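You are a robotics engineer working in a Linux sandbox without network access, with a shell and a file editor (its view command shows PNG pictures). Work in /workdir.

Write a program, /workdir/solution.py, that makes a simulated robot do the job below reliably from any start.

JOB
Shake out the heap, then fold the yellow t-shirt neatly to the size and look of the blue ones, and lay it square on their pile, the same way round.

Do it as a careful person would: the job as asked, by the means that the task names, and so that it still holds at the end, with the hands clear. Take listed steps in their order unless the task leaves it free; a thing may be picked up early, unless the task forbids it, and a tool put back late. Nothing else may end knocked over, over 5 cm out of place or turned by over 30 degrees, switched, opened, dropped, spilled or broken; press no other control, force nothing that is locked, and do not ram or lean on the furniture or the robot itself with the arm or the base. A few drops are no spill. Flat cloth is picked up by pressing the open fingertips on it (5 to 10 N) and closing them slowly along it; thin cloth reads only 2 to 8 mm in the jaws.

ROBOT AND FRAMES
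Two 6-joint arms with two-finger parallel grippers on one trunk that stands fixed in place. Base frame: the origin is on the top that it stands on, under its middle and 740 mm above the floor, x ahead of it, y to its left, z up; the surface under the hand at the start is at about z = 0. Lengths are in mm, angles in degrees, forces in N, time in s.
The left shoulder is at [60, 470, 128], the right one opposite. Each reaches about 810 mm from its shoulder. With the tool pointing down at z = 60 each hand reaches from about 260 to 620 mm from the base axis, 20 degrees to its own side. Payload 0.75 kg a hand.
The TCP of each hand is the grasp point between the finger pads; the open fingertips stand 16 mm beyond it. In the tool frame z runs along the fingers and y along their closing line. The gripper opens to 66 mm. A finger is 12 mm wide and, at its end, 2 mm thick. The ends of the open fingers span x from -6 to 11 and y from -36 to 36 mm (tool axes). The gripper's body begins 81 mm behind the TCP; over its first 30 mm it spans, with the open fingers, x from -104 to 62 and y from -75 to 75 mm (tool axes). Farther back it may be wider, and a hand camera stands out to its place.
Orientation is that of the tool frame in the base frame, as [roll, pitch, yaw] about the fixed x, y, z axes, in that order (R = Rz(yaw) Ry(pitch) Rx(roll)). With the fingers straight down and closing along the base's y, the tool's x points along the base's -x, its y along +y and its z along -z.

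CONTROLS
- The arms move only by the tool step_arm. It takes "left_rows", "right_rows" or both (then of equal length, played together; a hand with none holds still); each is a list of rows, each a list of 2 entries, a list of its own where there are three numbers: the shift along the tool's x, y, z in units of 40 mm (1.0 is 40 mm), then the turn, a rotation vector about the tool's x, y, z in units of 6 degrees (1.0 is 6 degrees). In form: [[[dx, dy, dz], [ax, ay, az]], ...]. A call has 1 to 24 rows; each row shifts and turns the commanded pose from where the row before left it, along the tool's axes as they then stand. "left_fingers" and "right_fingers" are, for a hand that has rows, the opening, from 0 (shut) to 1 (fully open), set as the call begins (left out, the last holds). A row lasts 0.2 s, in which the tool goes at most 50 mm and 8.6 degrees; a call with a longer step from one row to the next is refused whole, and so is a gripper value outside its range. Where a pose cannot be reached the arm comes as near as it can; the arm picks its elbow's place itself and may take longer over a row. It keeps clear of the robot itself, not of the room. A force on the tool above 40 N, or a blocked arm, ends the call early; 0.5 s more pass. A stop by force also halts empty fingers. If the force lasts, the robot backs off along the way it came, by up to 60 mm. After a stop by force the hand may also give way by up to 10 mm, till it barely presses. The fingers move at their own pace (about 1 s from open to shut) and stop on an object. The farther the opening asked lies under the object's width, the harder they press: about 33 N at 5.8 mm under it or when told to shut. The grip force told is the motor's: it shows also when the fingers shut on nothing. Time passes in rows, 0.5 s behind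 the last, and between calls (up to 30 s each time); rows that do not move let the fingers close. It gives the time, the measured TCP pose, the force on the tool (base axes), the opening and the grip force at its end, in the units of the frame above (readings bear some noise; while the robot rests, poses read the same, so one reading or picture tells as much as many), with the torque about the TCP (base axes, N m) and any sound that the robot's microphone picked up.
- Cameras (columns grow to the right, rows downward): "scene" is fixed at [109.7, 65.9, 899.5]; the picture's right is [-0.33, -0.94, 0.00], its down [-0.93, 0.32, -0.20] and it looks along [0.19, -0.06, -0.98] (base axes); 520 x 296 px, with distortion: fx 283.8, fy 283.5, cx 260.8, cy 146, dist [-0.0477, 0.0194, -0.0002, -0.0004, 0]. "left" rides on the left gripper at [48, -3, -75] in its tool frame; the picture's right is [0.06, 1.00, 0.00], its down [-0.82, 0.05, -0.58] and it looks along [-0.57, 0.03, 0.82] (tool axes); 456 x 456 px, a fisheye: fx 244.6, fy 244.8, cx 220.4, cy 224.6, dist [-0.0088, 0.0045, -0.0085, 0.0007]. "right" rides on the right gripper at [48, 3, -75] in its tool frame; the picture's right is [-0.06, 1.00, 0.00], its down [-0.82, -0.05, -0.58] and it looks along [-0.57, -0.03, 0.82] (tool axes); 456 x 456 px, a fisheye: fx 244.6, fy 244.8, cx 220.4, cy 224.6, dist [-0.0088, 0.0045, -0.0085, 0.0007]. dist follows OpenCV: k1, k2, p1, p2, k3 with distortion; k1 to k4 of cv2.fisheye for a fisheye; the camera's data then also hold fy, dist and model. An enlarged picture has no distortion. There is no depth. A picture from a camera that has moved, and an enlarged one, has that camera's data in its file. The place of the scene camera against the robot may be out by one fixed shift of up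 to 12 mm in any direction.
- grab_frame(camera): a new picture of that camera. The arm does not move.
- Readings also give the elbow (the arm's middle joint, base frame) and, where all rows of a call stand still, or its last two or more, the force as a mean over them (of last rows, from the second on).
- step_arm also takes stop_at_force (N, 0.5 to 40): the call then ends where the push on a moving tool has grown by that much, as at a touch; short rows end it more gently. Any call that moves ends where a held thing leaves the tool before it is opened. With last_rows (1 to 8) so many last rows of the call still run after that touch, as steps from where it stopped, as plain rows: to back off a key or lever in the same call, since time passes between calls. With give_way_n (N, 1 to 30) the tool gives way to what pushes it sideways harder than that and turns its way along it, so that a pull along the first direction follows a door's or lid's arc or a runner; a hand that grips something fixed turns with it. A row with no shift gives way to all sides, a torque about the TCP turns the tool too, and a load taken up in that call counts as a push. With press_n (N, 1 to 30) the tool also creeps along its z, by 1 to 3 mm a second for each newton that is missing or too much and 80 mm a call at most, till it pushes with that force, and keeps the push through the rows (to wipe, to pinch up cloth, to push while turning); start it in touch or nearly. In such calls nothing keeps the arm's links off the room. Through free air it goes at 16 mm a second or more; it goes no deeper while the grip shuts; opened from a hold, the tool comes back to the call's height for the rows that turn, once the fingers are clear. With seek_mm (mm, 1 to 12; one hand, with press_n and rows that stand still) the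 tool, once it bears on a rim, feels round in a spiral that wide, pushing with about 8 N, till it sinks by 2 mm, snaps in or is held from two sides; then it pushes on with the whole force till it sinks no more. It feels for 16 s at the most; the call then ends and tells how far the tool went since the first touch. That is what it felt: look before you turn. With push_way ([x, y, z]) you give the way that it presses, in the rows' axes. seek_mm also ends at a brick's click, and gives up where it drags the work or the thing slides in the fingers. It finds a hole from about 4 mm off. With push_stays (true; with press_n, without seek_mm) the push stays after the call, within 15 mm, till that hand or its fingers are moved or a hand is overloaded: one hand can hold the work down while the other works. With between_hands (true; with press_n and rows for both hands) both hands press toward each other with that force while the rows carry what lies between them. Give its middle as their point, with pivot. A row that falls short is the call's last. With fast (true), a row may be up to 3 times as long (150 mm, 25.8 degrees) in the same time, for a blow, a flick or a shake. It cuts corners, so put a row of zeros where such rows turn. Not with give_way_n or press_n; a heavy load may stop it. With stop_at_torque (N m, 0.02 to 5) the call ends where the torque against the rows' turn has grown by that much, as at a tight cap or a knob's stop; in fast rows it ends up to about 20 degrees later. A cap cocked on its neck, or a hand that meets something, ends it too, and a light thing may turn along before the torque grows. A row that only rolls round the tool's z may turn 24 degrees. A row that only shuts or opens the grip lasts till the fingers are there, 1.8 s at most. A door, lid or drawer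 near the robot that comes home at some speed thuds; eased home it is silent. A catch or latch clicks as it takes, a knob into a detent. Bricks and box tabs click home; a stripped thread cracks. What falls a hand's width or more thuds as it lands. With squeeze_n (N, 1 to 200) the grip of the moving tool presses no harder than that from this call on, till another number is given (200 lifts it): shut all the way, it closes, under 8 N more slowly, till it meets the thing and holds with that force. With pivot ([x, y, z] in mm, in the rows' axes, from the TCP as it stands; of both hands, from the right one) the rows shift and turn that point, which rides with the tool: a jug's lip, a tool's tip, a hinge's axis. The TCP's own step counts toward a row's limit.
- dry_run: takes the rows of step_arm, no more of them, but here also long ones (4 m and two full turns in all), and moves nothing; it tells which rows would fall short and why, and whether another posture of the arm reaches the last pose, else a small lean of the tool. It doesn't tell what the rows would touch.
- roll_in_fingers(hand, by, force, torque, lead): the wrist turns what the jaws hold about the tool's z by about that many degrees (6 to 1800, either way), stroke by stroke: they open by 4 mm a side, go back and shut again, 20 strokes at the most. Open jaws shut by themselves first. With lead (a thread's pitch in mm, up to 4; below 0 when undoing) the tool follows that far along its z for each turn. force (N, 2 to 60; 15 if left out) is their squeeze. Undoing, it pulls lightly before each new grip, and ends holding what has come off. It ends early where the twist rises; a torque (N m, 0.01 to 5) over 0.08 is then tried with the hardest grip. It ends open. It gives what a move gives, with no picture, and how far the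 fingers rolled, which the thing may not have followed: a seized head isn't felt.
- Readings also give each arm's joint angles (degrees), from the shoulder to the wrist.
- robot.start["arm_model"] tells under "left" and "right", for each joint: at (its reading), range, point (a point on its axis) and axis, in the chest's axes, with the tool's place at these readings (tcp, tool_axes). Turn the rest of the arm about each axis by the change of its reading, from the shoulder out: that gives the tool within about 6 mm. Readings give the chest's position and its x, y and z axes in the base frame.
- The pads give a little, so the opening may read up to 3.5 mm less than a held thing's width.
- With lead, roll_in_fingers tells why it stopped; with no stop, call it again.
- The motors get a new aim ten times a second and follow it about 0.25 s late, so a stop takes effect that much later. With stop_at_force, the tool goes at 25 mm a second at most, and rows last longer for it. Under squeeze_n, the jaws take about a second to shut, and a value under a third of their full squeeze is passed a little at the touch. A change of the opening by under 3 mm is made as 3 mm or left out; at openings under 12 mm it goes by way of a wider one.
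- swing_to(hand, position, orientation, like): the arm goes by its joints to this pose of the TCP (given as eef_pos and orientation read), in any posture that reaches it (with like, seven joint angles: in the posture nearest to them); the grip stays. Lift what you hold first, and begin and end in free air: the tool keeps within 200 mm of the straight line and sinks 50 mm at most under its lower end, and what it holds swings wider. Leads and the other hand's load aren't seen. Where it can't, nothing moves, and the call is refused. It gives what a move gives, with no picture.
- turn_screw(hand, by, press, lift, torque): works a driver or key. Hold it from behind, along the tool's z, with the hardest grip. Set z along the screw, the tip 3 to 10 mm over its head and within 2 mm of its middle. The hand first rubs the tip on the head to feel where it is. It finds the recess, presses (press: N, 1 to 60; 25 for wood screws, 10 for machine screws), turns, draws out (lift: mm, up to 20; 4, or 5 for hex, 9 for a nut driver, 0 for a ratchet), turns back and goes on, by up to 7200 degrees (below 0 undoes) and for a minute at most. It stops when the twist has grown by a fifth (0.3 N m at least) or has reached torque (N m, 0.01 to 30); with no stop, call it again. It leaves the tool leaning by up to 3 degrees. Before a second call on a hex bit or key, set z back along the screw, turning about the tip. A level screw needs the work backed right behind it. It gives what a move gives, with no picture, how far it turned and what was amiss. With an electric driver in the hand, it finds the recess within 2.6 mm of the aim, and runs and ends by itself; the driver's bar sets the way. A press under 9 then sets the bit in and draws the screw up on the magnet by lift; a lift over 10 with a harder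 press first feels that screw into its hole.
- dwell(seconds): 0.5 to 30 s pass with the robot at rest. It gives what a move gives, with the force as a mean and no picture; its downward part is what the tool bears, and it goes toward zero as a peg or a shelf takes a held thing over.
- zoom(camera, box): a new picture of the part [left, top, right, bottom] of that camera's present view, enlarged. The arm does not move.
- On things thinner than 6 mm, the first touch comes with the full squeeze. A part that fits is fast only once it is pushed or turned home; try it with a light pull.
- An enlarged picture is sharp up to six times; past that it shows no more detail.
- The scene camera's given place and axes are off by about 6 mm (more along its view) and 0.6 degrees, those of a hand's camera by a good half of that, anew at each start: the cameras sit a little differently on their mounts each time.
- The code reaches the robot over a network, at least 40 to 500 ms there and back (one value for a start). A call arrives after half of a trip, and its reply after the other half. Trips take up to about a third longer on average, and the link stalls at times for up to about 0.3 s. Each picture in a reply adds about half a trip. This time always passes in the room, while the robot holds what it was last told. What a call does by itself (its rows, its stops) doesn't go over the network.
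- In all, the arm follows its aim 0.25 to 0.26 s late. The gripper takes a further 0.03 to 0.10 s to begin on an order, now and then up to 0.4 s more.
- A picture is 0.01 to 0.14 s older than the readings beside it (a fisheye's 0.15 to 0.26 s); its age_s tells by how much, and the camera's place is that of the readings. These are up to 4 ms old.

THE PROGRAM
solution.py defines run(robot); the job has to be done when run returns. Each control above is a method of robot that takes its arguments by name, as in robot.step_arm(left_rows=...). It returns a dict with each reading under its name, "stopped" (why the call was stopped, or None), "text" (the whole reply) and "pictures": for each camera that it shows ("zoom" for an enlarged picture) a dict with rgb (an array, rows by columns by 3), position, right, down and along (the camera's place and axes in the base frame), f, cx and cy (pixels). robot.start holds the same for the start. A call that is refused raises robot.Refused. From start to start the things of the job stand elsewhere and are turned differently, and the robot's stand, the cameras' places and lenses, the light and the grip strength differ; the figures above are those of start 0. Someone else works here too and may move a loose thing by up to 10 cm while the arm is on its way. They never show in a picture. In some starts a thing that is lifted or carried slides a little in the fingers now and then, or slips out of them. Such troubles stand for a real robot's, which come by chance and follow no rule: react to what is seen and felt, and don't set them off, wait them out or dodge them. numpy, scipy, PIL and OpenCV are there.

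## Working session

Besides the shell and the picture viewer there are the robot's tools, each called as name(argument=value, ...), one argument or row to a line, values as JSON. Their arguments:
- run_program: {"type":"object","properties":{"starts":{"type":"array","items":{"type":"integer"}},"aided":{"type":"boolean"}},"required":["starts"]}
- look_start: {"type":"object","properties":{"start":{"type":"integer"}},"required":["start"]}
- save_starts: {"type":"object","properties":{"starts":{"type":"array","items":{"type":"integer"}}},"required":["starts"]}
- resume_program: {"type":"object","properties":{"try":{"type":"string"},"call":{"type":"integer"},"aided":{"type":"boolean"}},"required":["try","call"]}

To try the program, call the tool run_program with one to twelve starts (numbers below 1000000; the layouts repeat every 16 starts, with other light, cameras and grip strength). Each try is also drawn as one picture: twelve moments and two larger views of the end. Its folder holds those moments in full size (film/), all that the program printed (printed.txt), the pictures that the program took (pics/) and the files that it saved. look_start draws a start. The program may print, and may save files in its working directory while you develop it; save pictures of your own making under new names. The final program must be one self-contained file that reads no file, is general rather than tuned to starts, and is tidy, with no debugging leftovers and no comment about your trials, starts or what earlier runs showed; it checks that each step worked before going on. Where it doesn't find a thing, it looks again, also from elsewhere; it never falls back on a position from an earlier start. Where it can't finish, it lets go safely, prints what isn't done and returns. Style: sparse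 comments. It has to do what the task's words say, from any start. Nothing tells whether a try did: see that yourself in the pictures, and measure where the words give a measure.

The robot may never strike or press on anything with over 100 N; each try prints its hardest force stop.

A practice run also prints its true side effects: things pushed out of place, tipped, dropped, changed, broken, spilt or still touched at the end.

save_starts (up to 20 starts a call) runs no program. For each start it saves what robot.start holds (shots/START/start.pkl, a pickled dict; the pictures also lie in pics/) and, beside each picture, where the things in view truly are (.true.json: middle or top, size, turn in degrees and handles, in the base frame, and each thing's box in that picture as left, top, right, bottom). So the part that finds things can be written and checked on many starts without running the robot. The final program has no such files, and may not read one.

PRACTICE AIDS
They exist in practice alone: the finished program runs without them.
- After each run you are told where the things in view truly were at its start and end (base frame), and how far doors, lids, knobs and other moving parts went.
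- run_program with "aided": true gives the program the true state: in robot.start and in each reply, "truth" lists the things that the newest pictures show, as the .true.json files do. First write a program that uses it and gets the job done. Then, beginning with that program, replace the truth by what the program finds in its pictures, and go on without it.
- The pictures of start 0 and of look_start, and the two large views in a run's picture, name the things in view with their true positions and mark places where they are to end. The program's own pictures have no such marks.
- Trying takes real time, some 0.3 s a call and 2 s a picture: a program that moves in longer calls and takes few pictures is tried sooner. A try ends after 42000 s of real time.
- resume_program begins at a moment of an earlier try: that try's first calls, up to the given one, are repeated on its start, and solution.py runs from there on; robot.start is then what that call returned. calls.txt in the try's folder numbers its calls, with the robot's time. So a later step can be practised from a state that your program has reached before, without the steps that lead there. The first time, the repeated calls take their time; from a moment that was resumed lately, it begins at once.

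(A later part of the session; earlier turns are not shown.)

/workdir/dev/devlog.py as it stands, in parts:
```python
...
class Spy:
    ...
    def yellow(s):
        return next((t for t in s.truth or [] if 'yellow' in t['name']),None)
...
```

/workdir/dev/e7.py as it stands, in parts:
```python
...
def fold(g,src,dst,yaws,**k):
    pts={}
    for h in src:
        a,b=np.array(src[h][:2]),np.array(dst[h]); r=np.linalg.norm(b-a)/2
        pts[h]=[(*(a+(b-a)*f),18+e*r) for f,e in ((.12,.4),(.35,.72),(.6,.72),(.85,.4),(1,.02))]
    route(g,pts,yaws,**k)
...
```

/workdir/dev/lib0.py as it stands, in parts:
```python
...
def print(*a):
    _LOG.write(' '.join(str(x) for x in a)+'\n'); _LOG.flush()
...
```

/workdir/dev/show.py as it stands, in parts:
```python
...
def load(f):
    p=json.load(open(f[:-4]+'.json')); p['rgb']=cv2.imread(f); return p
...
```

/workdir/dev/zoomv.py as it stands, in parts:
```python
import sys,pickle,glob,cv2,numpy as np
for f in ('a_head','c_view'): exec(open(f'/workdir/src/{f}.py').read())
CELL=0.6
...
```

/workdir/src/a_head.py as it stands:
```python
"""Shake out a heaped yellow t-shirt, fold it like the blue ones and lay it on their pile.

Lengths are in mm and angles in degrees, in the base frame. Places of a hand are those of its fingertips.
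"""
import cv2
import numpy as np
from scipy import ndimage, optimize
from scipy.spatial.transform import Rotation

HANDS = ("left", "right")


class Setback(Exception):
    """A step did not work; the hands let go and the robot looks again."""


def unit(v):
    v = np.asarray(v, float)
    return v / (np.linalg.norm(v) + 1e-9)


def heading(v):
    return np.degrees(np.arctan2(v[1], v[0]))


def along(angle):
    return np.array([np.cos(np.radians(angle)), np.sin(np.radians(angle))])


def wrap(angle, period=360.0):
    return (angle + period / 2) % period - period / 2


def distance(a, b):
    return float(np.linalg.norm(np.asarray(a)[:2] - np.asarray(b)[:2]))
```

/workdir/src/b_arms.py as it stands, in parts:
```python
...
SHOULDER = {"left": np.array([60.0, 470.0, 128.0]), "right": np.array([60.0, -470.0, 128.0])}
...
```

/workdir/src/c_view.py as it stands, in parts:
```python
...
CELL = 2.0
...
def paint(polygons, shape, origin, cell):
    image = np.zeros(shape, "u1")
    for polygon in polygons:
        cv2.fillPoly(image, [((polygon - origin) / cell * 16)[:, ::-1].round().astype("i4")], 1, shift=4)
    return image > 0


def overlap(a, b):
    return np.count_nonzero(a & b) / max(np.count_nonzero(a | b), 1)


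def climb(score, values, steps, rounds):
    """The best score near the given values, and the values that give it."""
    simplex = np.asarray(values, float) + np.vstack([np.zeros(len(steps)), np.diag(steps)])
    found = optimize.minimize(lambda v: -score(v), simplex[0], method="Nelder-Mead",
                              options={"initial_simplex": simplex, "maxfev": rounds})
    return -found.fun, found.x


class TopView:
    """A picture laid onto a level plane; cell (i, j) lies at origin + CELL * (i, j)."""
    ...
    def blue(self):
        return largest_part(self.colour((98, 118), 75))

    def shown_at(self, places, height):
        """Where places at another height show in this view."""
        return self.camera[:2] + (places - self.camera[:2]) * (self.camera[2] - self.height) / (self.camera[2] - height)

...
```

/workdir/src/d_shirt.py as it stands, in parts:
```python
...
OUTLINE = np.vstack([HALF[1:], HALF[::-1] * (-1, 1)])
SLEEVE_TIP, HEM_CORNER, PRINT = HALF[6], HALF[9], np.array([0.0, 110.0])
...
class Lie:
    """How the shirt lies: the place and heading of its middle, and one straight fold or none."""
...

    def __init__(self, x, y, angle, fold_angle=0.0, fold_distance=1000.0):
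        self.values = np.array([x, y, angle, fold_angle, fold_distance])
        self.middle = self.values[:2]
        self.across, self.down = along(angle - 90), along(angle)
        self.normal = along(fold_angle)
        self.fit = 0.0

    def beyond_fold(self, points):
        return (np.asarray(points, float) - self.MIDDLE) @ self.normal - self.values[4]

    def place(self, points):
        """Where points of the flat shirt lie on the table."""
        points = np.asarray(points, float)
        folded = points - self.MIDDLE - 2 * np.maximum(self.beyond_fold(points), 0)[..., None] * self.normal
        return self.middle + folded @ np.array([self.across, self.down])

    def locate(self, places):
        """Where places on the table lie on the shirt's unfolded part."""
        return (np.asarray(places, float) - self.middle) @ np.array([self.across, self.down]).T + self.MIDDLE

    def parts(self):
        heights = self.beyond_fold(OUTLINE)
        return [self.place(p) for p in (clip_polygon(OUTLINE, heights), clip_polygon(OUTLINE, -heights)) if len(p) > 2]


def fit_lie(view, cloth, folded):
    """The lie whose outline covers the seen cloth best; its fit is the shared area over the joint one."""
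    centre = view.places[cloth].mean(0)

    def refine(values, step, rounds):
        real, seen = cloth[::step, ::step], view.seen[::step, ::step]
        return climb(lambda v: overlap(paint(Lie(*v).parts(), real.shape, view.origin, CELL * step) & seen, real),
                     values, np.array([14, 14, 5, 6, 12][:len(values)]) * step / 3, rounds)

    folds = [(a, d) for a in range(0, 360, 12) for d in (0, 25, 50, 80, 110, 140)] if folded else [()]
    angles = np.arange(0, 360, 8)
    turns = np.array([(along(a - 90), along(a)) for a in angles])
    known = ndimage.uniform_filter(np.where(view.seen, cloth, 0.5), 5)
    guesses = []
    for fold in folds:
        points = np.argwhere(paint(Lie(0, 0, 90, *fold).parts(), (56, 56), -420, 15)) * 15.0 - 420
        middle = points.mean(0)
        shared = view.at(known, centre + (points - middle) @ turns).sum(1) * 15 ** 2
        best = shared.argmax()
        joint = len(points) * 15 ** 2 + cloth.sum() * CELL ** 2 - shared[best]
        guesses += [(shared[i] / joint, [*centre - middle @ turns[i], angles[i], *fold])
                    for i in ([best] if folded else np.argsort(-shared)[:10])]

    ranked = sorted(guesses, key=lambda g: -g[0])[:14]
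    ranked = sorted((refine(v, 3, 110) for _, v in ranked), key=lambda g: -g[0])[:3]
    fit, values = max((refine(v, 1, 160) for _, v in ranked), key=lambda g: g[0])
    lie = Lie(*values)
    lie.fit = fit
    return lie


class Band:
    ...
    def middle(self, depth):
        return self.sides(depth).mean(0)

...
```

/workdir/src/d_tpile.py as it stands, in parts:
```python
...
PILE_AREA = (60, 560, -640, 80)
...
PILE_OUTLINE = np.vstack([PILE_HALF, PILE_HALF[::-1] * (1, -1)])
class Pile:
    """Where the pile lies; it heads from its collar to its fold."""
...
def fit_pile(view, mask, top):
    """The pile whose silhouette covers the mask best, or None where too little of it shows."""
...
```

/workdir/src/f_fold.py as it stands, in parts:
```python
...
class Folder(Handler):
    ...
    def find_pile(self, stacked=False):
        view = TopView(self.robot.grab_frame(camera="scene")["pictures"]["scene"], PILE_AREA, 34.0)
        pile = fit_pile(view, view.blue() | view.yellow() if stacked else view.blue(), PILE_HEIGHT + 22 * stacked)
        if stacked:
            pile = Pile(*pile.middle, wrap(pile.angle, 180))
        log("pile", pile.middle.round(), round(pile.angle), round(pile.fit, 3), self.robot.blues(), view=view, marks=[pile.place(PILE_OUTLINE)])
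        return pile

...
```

View /workdir/tmp/m.png

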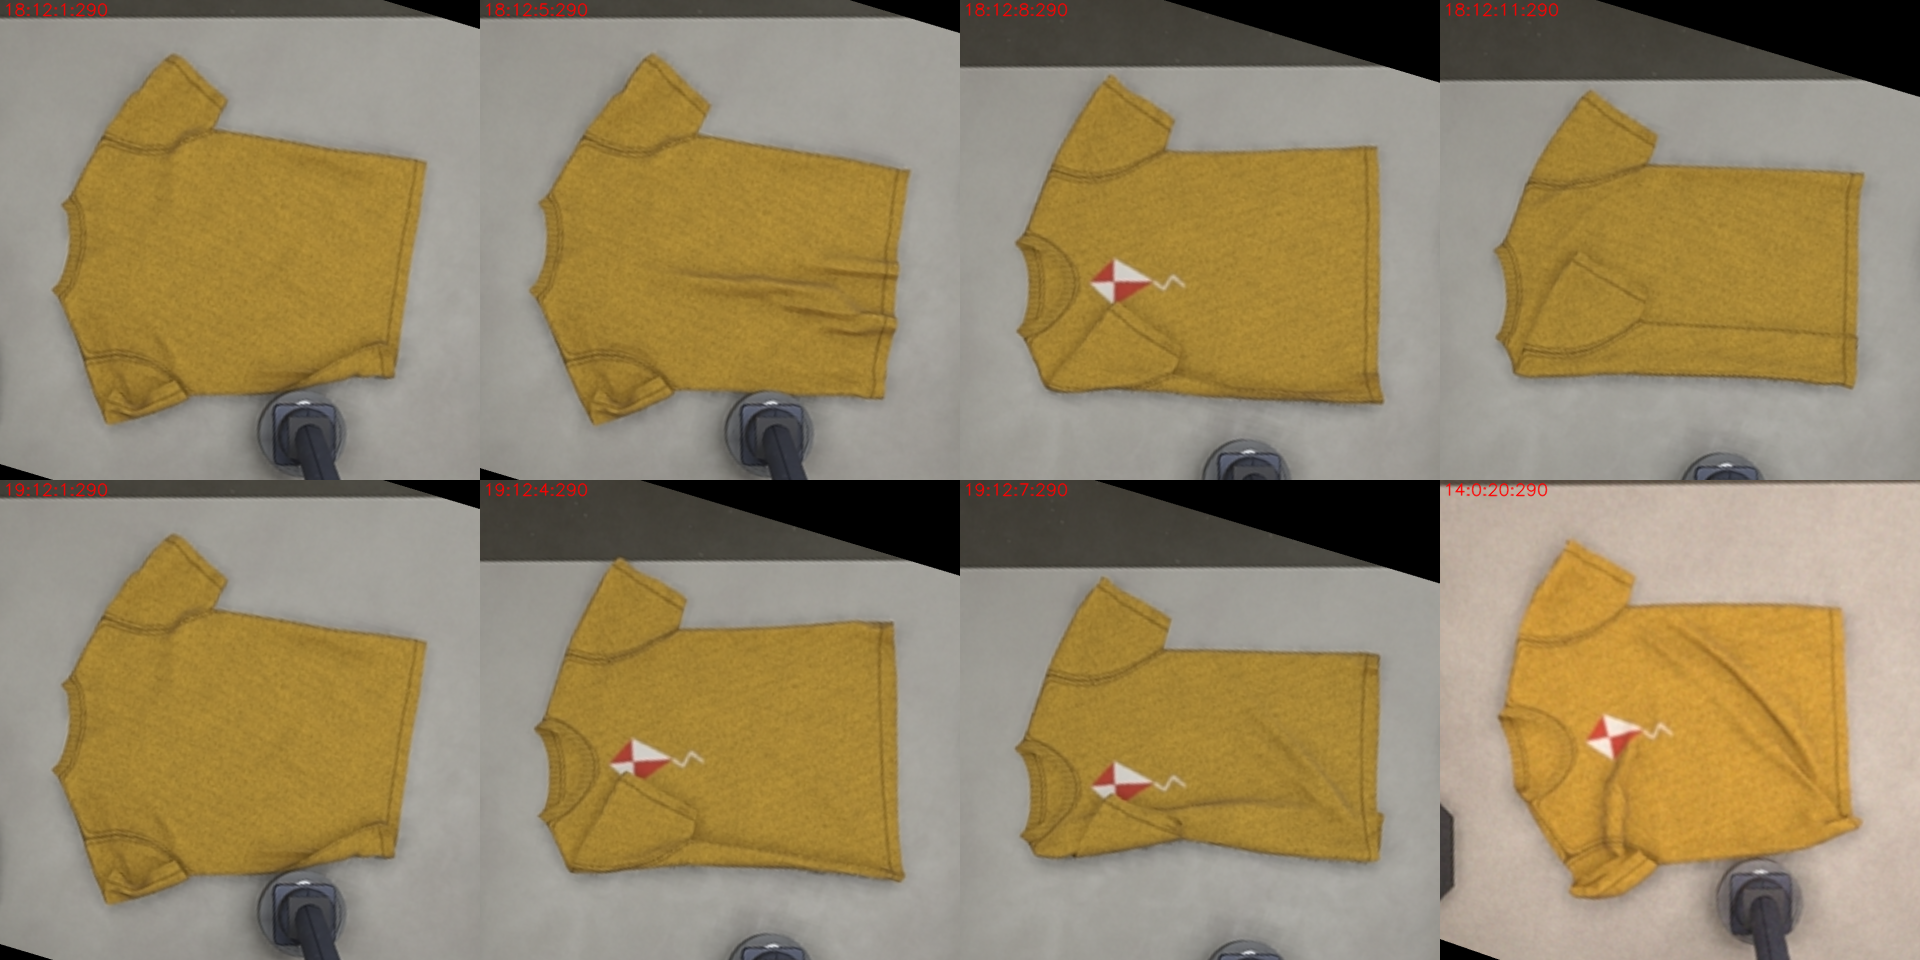

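```bash
cd /workdir; cat tmp/piles.py; python3 tmp/piles.py; python3 -c "
import json
print(json.dumps(json.load(open('shots/0/pics/000_scene.true.json')),indent=0)[:2500].replace('\n',' '))"
```

```text
import json,numpy as np,sys
sys.path.insert(0,'/workdir'); exec(open('/workdir/src/a_head.py').read()); exec(open('/workdir/src/b_arms.py').read())
PILES={}
for s in range(16):
    for k in (s,s+16,s+32,s+48):
        try: T=json.load(open(f'/workdir/shots/{k}/pics/000_scene.true.json'))['things']
        except Exception: continue
        B=[t for t in T if 'blue' in t['name']]
        if B:
            p=max(B,key=lambda t:t['centre'][2]); PILES[s]=(np.array(p['centre'][:2]),p['yaw']-90,p['centre'][2],len(B)); break
if __name__=='__main__':
  for s,(c,a,z,nb) in PILES.items():
    n=along(a); l=along(a+90); S=SHOULDER['left'][:2]; R=SHOULDER['right'][:2]
    fl=c+n*100+l*75; fr=c+n*100-l*75; nl=c-n*130+l*75; nr=c-n*130-l*75
    dg=unit(fr-c); need=next(t for t in range(0,500) if distance(fl-dg*t,S)<785 or t==499)
    print(s,c.round(),round(a),z,nb,'far-left',round(distance(fl,S)),'near-left',round(distance(nl,S)),'near-right r',round(distance(nr,R)),'diag drag',need)
0 [ 310. -349.] 3 31.0 2 far-left 816 near-left 760 near-right r 130 diag drag 37
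1 [ 339. -425.] -9 31.0 2 far-left 923 near-left 817 near-right r 139 diag drag 148
2 [ 305. -359.] 25 31.0 2 far-left 780 near-left 822 near-right r 159 diag drag 0
3 [ 325. -299.] 21 31.0 2 far-left 741 near-left 755 near-right r 179 diag drag 0
4 [ 308. -346.] 27 31.0 2 far-left 766 near-left 814 near-right r 166 diag drag 0
5 [ 330. -344.] -5 31.0 2 far-left 837 near-left 743 near-right r 148 diag drag 57
6 [ 305. -332.] -24 31.0 2 far-left 857 near-left 698 near-right r 155 diag drag 72
7 [ 304. -425.] 10 31.0 2 far-left 869 near-left 850 near-right r 139 diag drag 116
8 [ 268. -294.] 33 31.0 2 far-left 694 near-left 774 near-right r 146 diag drag 0
9 [ 307. -360.] -4 31.0 2 far-left 840 near-left 756 near-right r 121 diag drag 61
10 [ 283. -318.] 28 31.0 2 far-left 729 near-left 786 near-right r 146 diag drag 0
11 [ 316. -422.] -11 31.0 2 far-left 915 near-left 806 near-right r 114 diag drag 139
12 [ 323. -369.] -18 31.0 2 far-left 885 near-left 745 near-right r 136 diag drag 102
13 [ 273. -326.] 3 31.0 2 far-left 780 near-left 732 near-right r 107 diag drag 0
14 [ 325. -353.] -2 31.0 2 far-left 837 near-left 756 near-right r 140 diag drag 58
15 [ 254. -301.] -4 31.0 2 far-left 764 near-left 691 near-right r 119 diag drag 0
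{ "time_s": 0.0, "things": [ { "name": "yellow t-shirt", "centre": [ 224.0, 17.0, 32.0 ], "corners": [ [ 324.0, 88.0, 4.0 ], [ 275.0, 118.0, 4.0 ], [ 107.0, -31.0, 8.0 ], [ 180.0, -82.0, 2.0 ] ], "top_z": 111.0, "own_corners": [ [ 220.0, 96.0, 1.0 ], [ 228.0, 24.0, 1.0 ], [ 126.0, -32.0, 1.0 ], [ 301.0, 72.0, 1.0 ] ], "lies_open": 0.21, "neck": [ 202.0, -67.0, 5.0 ], "box": [ 226, 133, 297, 193 ] }, { "name": "folded blue t-shirt", "centre": [ 310.0, -349.0, 31.0 ], "size": [ 189.0, 229.0, 21.0 ], "yaw": 93.0, "tilt": 0, "foot_top_z": [ 21.0, 42.0 ], "box": [ 329, 71, 396, 134 ] }, { "name": "folded blue t-shirt", "centre": [ 298.0, -355.0, 10.0 ], "size": [ 189.0, 229.0, 21.0 ], "yaw": 91.0, "tilt": 0, "foot_top_z": [ -2.0, 22.0 ], "box": [ 334, 107, 395, 136 ] } ] }
```

```bash
cd /workdir; cat > tmp/pf.py <<'E'
import pickle,json,glob,os
for f in ('a_head','b_arms','c_view','d_shirt','d_tpile'): exec(open(f'/workdir/src/{f}.py').read())
import sys; sys.path.insert(0,'tmp'); from piles import PILES
ims=[]
for k in sorted(int(os.path.basename(d)) for d in glob.glob('shots/*')):
    S=pickle.load(open(f'shots/{k}/start.pkl','rb')); V=TopView(S['pictures']['scene'],PILE_AREA,34.)
    P=fit_pile(V,V.blue(),42); c,a,*_=PILES[k%16]
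    red=V.red()&(np.linalg.norm(V.places-c,axis=-1)<90); r=V.places[red].mean(0) if red.any() else np.zeros(2)
    print(k,(P.middle-c).round(),round(P.angle-a),round(P.fit,2),round(P.share_seen,2),'kite',red.sum(),P.locate(r).round(),Pile(*c,a).locate(r).round()) if P else print(k,None)
    im=V.rgb[...,::-1].copy()
    if P: cv2.polylines(im,[((P.place(PILE_OUTLINE)-V.origin)/CELL)[:,::-1].round().astype(int)],True,(0,255,0),1)
    im=cv2.resize(im[::-1,::-1],None,fx=.7,fy=.7); cv2.putText(im,str(k),(3,15),0,.5,(0,0,255),1); ims.append(im)
while len(ims)%8: ims.append(ims[0]*0)
cv2.imwrite('tmp/m.png',np.vstack([np.hstack(ims[i:i+8]) for i in range(0,len(ims),8)]))
E
python3 tmp/pf.py
```

```text
0 [-1.  0.] 2 0.68 1.0 kite 131 [30. -7.] [29. -5.]
1 [  2. -12.] 0 0.83 1.0 kite 163 [18. -5.] [ 22. -17.]
2 [ -7. -23.] -105 0.56 0.32 kite 46 [-28.  26.] [16.  2.]
3 [-21.   9.] -1 0.64 1.0 kite 131 [17. -7.] [1. 8.]
4 [ 3. -8.] -2 0.88 0.99 kite 149 [16. -2.] [ 14. -11.]
5 [  53. -105.] -66 0.42 0.28 kite 0 [-550. -213.] [-359.  314.]
6 [12.  6.] 1 0.95 1.0 kite 120 [19. -7.] [28.  4.]
7 [-10.  -8.] -2 0.95 1.0 kite 117 [18. -4.] [  6. -11.]
8 [17.  0.] -1 0.95 1.0 kite 139 [16. -4.] [ 31. -13.]
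9 [-4. 13.] 3 0.76 1.0 kite 88 [19. -8.] [15.  6.]
10 [ 3. -9.] 1 0.88 1.0 kite 154 [15. -6.] [ 14. -15.]
11 [-22. -22.] 114 0.67 0.78 kite 81 [  4. -45.] [22. -4.]
12 [-10. -11.] -1 0.55 0.96 kite 65 [11.  0.] [  4. -14.]
13 [-5. -0.] -1 0.95 1.0 kite 137 [18. -4.] [13. -4.]
14 [ 88. -19.] -29 0.22 1.0 kite 5 [-63. -22.] [23. -5.]
15 [-3. 11.] 1 0.95 1.0 kite 153 [17. -6.] [14.  5.]
16 [-10.  -4.] 0 0.68 1.0 kite 159 [29. -4.] [18. -8.]
17 [21.  6.] 0 0.96 1.0 kite 153 [18. -5.] [38.  4.]
18 [ 24. -16.] -2 0.92 1.0 kite 164 [15. -2.] [ 29. -27.]
19 [-12. -11.] -3 0.55 0.82 kite 193 [26. -5.] [ 10. -13.]
20 [-18.  33.] -23 0.44 1.0 kite 0 [-267.  333.] [-117.  448.]
21 [-8. -5.] 0 0.97 1.0 kite 149 [18. -4.] [ 11. -10.]
22 [-29.   9.] 0 0.67 1.0 kite 134 [42. -4.] [11. -8.]
23 [-6.  4.] 0 0.93 1.0 kite 135 [17. -5.] [12.  0.]
24 [-3. -3.] -2 0.95 1.0 kite 166 [14. -4.] [10. -5.]
25 [-1. -4.] -3 0.81 0.78 kite 128 [19. -1.] [18. -6.]
26 [ 22. -12.] -3 0.84 0.66 kite 171 [15.  1.] [ 28. -21.]
27 [ -1. -21.] -2 0.72 0.92 kite 134 [19. -2.] [ 22. -24.]
28 [-43.  19.] 69 0.58 1.0 kite 155 [ 12. -59.] [12. -6.]
29 [-2. -3.] -1 0.93 1.0 kite 138 [17. -5.] [14. -9.]
30 [-44.  15.] 45 0.5 1.0 kite 25 [ 29. -51.] [11. -2.]
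31 [-0. -1.] 0 0.96 1.0 kite 132 [17. -5.] [17. -6.]
34 [-4. -5.] 1 0.93 1.0 kite 142 [17. -6.] [12. -8.]
37 [ 4. -8.] 0 0.66 1.0 kite 191 [20. -3.] [ 25. -11.]
43 [-28.   8.] -4 0.64 1.0 kite 160 [47.  0.] [18. -1.]
49 [-12.   5.] -2 0.61 1.0 kite 160 [36. -0.] [23.  2.]
```

View /workdir/tmp/m.png

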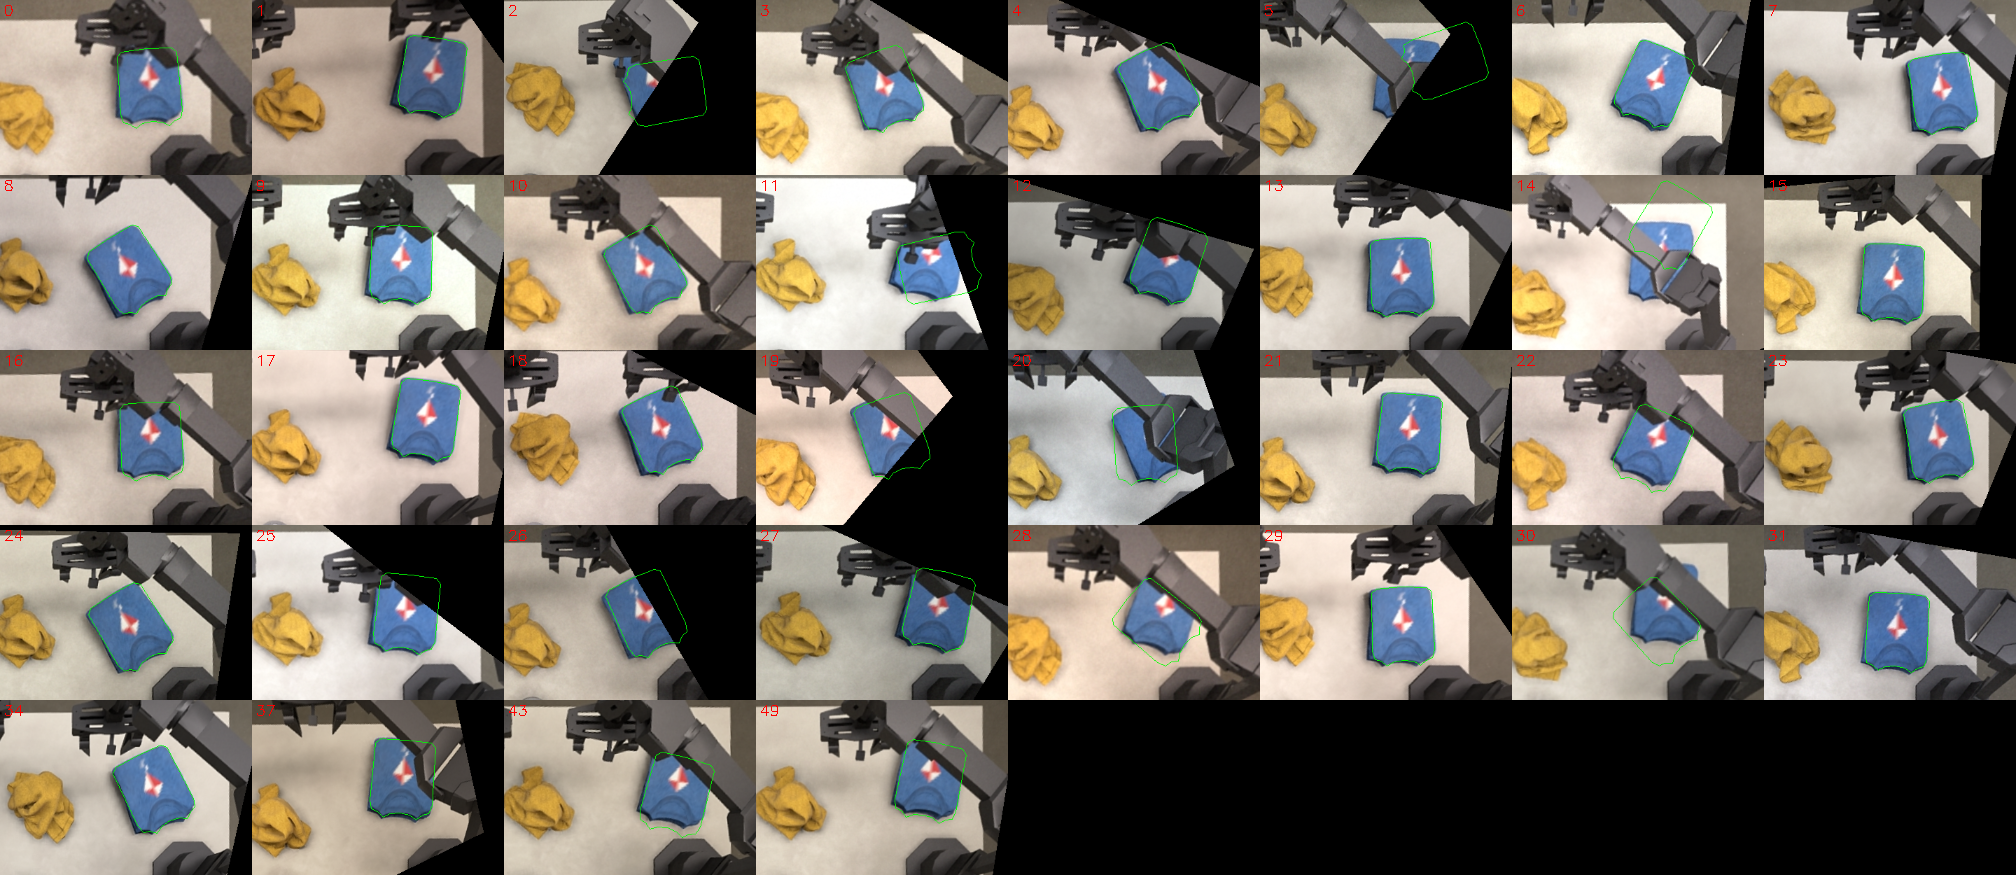

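```bash
cd /workdir; cat > tmp/cov.py <<'E'
import pickle,json,glob,os
for f in ('a_head','b_arms','c_view','d_shirt','d_tpile'): exec(open(f'/workdir/src/{f}.py').read())
ims=[]
for k in sorted(int(os.path.basename(d)) for d in glob.glob('shots/*')):
    S=pickle.load(open(f'shots/{k}/start.pkl','rb')); V=TopView(S['pictures']['scene'],(-80,620,-480,560),4.)
    im=V.rgb[...,::-1].copy()
    L=Lie(242,-150+217,-90,180,92)
    for p in L.parts()+[Pile(310,-165,8).place(PILE_OUTLINE)]: cv2.polylines(im,[((p-V.origin)/CELL)[:,::-1].round().astype(int)],True,(0,255,0),2)
    im=cv2.resize(im[::-1,::-1],None,fx=.54,fy=.54,interpolation=cv2.INTER_AREA); cv2.putText(im,str(k),(3,15),0,.5,(0,0,255),1); ims.append(im)
while len(ims)%7: ims.append(ims[0]*0)
cv2.imwrite('tmp/m.png',np.vstack([np.hstack(ims[i:i+7]) for i in range(0,len(ims),7)]))
E
python3 tmp/cov.py
```

```text
(no output)
```

View /workdir/tmp/m.png

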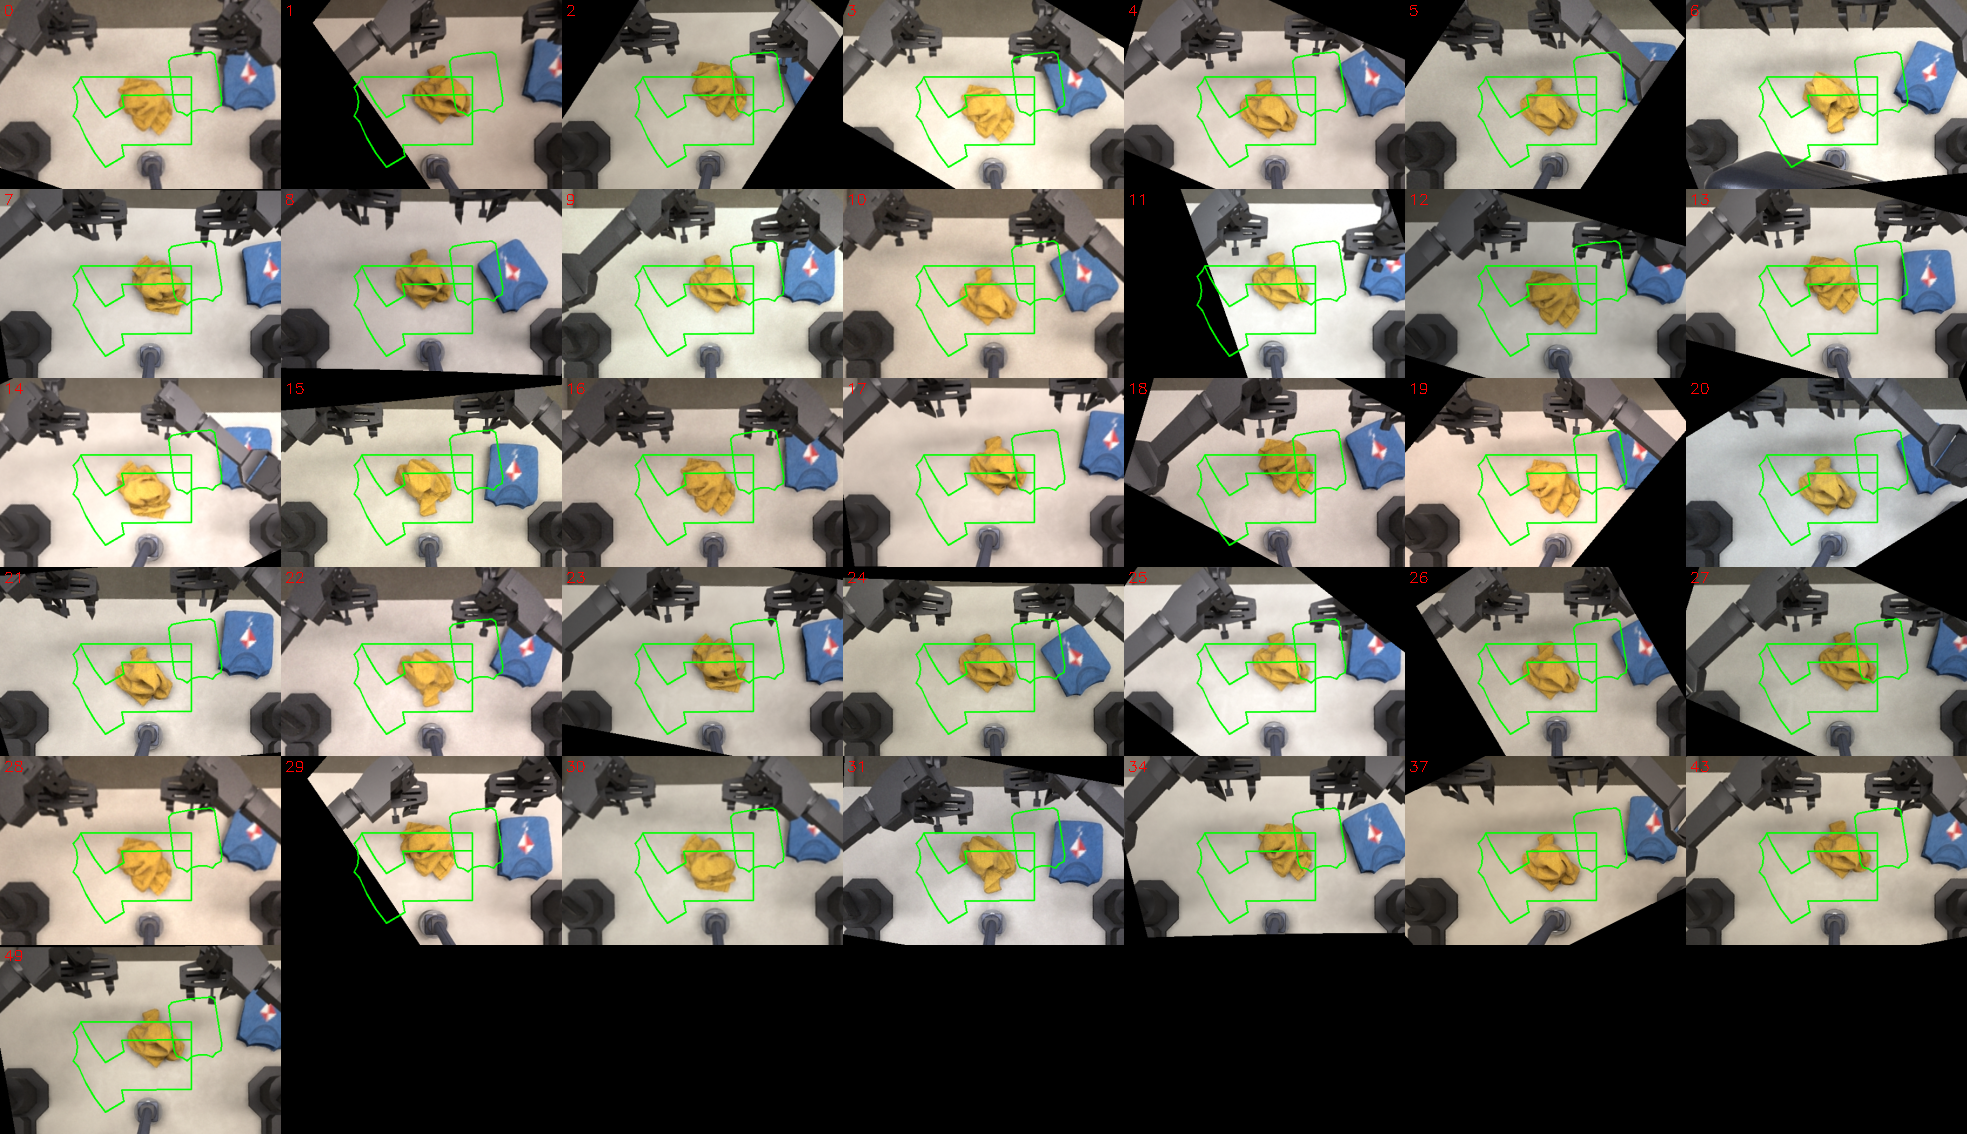

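```bash
cd /workdir; cp -r src src_v1; cat > src/d_tpile.py <<'E'


# ---------------------------------------------------------------- the pile's shape

PILE_LENGTH, PILE_WIDTH, PILE_HEIGHT = 229.0, 189.0, 42.0
PILE_AREA = (60, 560, -640, 80)
# Half of a folded blue shirt's outline as (ahead of its middle, to the side); the collar is at the back.
PILE_HALF = np.array([(-98, 0), (-102, 28), (-114, 48), (-100, 64), (-94, 82), (-70, 89), (95, 86), (108, 72),
                      (111, 0)], float)
PILE_OUTLINE = np.vstack([PILE_HALF, PILE_HALF[::-1] * (1, -1)])
# The ways in which the pile can be pushed, against its heading, and how far from its middle the fingers then touch it.
PUSH_REACH = {0: 104.0, 90: 93.0, 180: 111.0, 270: 93.0}


class Pile:
    """Where the pile lies; it heads from its collar to its fold."""

    def __init__(self, x, y, angle):
        self.middle, self.angle = np.array([x, y]), angle
        self.ahead, self.side = along(angle), along(angle + 90)
        self.fit = self.share_seen = 0.0

    def place(self, points):
        return self.middle + np.asarray(points, float) @ np.array([self.ahead, self.side])

    def locate(self, places):
        return (np.asarray(places, float) - self.middle) @ np.array([self.ahead, self.side]).T

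    def silhouette(self, view, top):
        layers = [view.shown_at(self.place(PILE_OUTLINE), height) for height in (6, top / 2, top - 8)]
        return paint(layers, view.seen.shape, view.origin, CELL)

    def pushed(self, way, length, turn):
        return Pile(*self.middle + length * along(self.angle + way + turn / 2), self.angle + turn)

    def best_push(self, fault):
        """The way, length and turn of the push along an arc that leaves the least fault."""
        pushes = [(way, length, length * bend) for way in PUSH_REACH for length in range(12, 330, 6)
                  for bend in np.linspace(-0.22, 0.22, 17)]
        return min(pushes, key=lambda push: fault(self.pushed(*push)) + push[1] / 2000)


def fit_pile(view, mask, top):
    """The pile whose silhouette covers the mask best; its fit is 0 where too little of it shows."""
    if mask.sum() * CELL ** 2 < 6000:
        return Pile(0, 0, 0)
    x, y = view.places[mask].mean(0)

    def score(values):
        return overlap(Pile(*values).silhouette(view, top) & view.seen, mask)

    rough = [climb(score, (x, y, angle), (20, 20, 12), 60) for angle in range(0, 360, 45)]
    fit, values = climb(score, max(rough, key=lambda r: r[0] + 0.03 * along(r[1][2])[0])[1], (4, 4, 3), 120)
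    pile = Pile(*values[:2], wrap(values[2]))
    pile.fit, pile.share_seen = fit, view.seen[pile.silhouette(view, top)].mean()
    return pile
E
cat > tmp/pp.py <<'E'
for f in ('a_head','b_arms','c_view','d_shirt','d_tpile'): exec(open(f'/workdir/src/{f}.py').read())
import sys; sys.path.insert(0,'tmp'); from piles import PILES
corners=np.array([(175,-24),(335,-6)])
def terms(p):
    far,near=p.place((85,62)),p.place((-120,62))
    return np.array([distance(far,SHOULDER['left'])-665, distance(near,SHOULDER['left'])-665, 135-(near+98*p.side)[0],
      PILE_WIDTH/2+50-p.locate(corners)[:,1].min(), p.middle[0]-335, 2*(abs(p.angle-5)-15)])
def fault(p): return np.linalg.norm(np.maximum(terms(p),0))/20
for s,(c,a,*_) in PILES.items():
    P=home=Pile(*c,a); o=f'{s} {c} {a}: '
    for k in range(4):
        if fault(P)<0.9: break
        u=P.best_push(fault); P=P.pushed(*u); o+=f'{u[0]},{u[1]},{u[2]:.0f} -> {P.middle.round()} {P.angle:.0f} f{fault(P):.1f} '
    o+=str(terms(P).round())+' | '
    back=lambda p:np.linalg.norm(np.r_[p.middle-home.middle,2.5*wrap(p.angle-home.angle)])/25
    for k in range(4):
        if back(P)<1: break
        u=P.best_push(back); P=P.pushed(*u); o+=f'{u[0]},{u[1]},{u[2]:.0f} f{back(P):.1f} '
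    print(o)
E
python3 tmp/pp.py
```

```text
0 [ 310. -349.] 3.0: 90,156,9 -> [ 290. -194.] 12 f0.0 [ -6. -29.  -6. -31. -45. -17.] | 270,156,-9 f0.0 
1 [ 339. -425.] -9.0: 90,234,26 -> [ 323. -192.] 17 f0.0 [ -1. -15. -27. -30. -12.  -7.] | 270,234,-26 f0.0 
2 [ 305. -359.] 25.0: 90,174,-24 -> [ 266. -189.] 1 f0.0 [ -2. -59.  -8. -23. -69. -22.] | 270,174,24 f0.0 
3 [ 325. -299.] 21.0: 90,102,-6 -> [ 293. -202.] 15 f0.0 [ -4. -13.   0. -33. -42.  -9.] | 270,102,6 f0.0 
4 [ 308. -346.] 27.0: 90,162,-27 -> [ 270. -189.] 0 f0.0 [ -0. -61. -14. -21. -65. -21.] | 270,162,27 f0.0 
5 [ 330. -344.] -5.0: 90,144,24 -> [ 313. -201.] 19 f0.0 [ -1.  -3. -13. -33. -22.  -2.] | 270,144,-24 f0.0 
6 [ 305. -332.] -24.0: 90,156,34 -> [ 324. -177.] 10 f0.0 [ -3. -43. -42. -22. -11. -19.] | 270,156,-34 f0.0 
7 [ 304. -425.] 10.0: 90,240,-7 -> [ 276. -187.] 3 f0.0 [ -5. -56. -12. -24. -59. -27.] | 270,240,7 f0.0 
8 [ 268. -294.] 33.0: 90,150,-33 -> [ 225. -150.] 0 f1.7 270,42,-9 -> [ 222. -192.] -9 f0.3 [   1.  -81.    6.  -14. -113.   -2.] | 270,132,29 f2.2 0,48,11 f0.6 
9 [ 307. -360.] -4.0: 90,162,18 -> [ 293. -199.] 14 f0.0 [ -4. -20.  -3. -33. -42. -12.] | 270,162,-18 f0.0 
10 [ 283. -318.] 28.0: 90,132,-29 -> [ 252. -190.] -1 f0.0 [ -4. -65.  -0. -20. -83. -18.] | 270,132,29 f0.0 
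11 [ 316. -422.] -11.0: 90,216,30 -> [ 301. -206.] 19 f0.0 [ -2.   0.  -2. -35. -34.  -3.] | 270,216,-30 f0.0 
12 [ 323. -369.] -18.0: 90,180,35 -> [ 325. -189.] 17 f0.0 [ -2. -17. -29. -28. -10.  -7.] | 270,180,-35 f0.0 
13 [ 273. -326.] 3.0: 90,132,0 -> [ 266. -194.] 3 f0.0 [ -2. -51.  -3. -30. -69. -26.] | 270,132,0 f0.0 
14 [ 325. -353.] -2.0: 90,150,21 -> [ 303. -205.] 19 f0.0 [ -2.  -2.  -3. -34. -32.  -3.] | 270,150,-21 f0.0 
15 [ 254. -301.] -4.0: 90,114,3 -> [ 259. -187.] -1 f0.0 [ -4. -66.  -6. -17. -76. -18.] | 270,114,-3 f0.0 
```

```bash
cd /workdir; python3 - <<'E'
p='src/d_shirt.py'; s=open(p).read()
s=s.replace('''def fit_lie(view, cloth, folded):''','''def fit_lie(view, cloth):''')
s=s.replace('''np.array([14, 14, 5, 6, 12][:len(values)]) * step / 3''','''np.array([14, 14, 5, 6, 12]) * step / 3''')
s=s.replace('''(0, 25, 50, 80, 110, 140)] if folded else [()]''','''(0, 25, 50, 80, 110, 140)] + [(0, 400)]''')
s=s.replace('''        guesses += [(shared[i] / joint, [*centre - middle @ turns[i], angles[i], *fold])
                    for i in ([best] if folded else np.argsort(-shared)[:10])]
''','''        guesses.append((shared[best] / joint, [*centre - middle @ turns[best], angles[best], *fold]))
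''')
s=s.replace('''    def __init__(self, x, y, angle, fold_angle=0.0, fold_distance=1000.0):''','''    def __init__(self, x, y, angle, fold_angle, fold_distance):''')
s=s.replace('''    def parts(self):''','''    def is_clear(self, point):
        """Whether no distant part of the shirt lies over or under this point."""
        beyond = self.beyond_fold(point)
        twin = point - 2 * beyond * self.normal
        return abs(beyond) < 40 or cv2.pointPolygonTest(OUTLINE.astype("f4"), twin.tolist(), True) < -8

    def parts(self):''')
open(p,'w').write(s)
E
cat > tmp/lf.py <<'E'
import pickle,glob,os,time,re,sys
for f in ('a_head','b_arms','c_view','d_shirt'): exec(open(f'/workdir/src/{f}.py').read())
items=[]
for d in sorted(glob.glob('runs/014_*'),key=lambda d:int(d.split('start')[-1]))+['runs/018_start12','runs/019_start12']:
    R=pickle.load(open(d+'/rec.pkl','rb'))
    for f in sorted(glob.glob(d+'/v*.png')):
        if re.search('laid|front|flat|v11_one',f):
            v=int(os.path.basename(f)[1:3]); r=[r for r in R if r['v']==v-1 and r['name']=='zoom']
            if r: items.append((d[5:8]+':'+d.split('start')[-1]+':%d'%v,r[-1]))
out=[]
for name,r in items:
    V=TopView(r['pic']); m=V.yellow(); t=time.time(); L=fit_lie(V,m); T=next(t for t in r['truth'] if 'yellow' in t['name'])
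    out.append((name,r['pic'],L.values,L.fit,T))
print(len(out),time.time()-t); pickle.dump(out,open('tmp/lies.pkl','wb'))
E
time python3 tmp/lf.py
cat > tmp/lv.py <<'E'
import pickle,sys
for f in ('a_head','b_arms','c_view','d_shirt'): exec(open(f'/workdir/src/{f}.py').read())
ims=[]
for name,pic,v,fit,T in pickle.load(open('tmp/lies.pkl','rb')):
    V=TopView(pic,(0,560,-240,460)); L=Lie(*v); im=V.rgb[...,::-1].copy()
    for p in L.parts(): cv2.polylines(im,[((p-V.origin)/CELL)[:,::-1].round().astype(int)],True,(255,0,0),2)
    C=np.array(T['own_corners'])[:,:2]; M=L.place([HEM_CORNER,HEM_CORNER*(-1,1),SLEEVE_TIP*(-1,1),SLEEVE_TIP]); e=min(np.linalg.norm(C-M[o],axis=1).max() for o in ([0,1,2,3],[1,0,3,2]))
    im=cv2.resize(im[::-1,::-1],None,fx=.56,fy=.56,interpolation=cv2.INTER_AREA); cv2.putText(im,f'{name[1:]} {fit:.2f} e{e:.0f}',(3,13),0,.45,(0,0,255),1); ims.append(im)
while len(ims)%10: ims.append(ims[0]*0)
cv2.imwrite('tmp/m.png',np.vstack([np.hstack(ims[i:i+10]) for i in range(0,len(ims),10)]))
E
python3 tmp/lv.py
```

```text
70 0.5051040649414062
real	0m35.390s
user	0m34.646s
sys	0m0.587s
```

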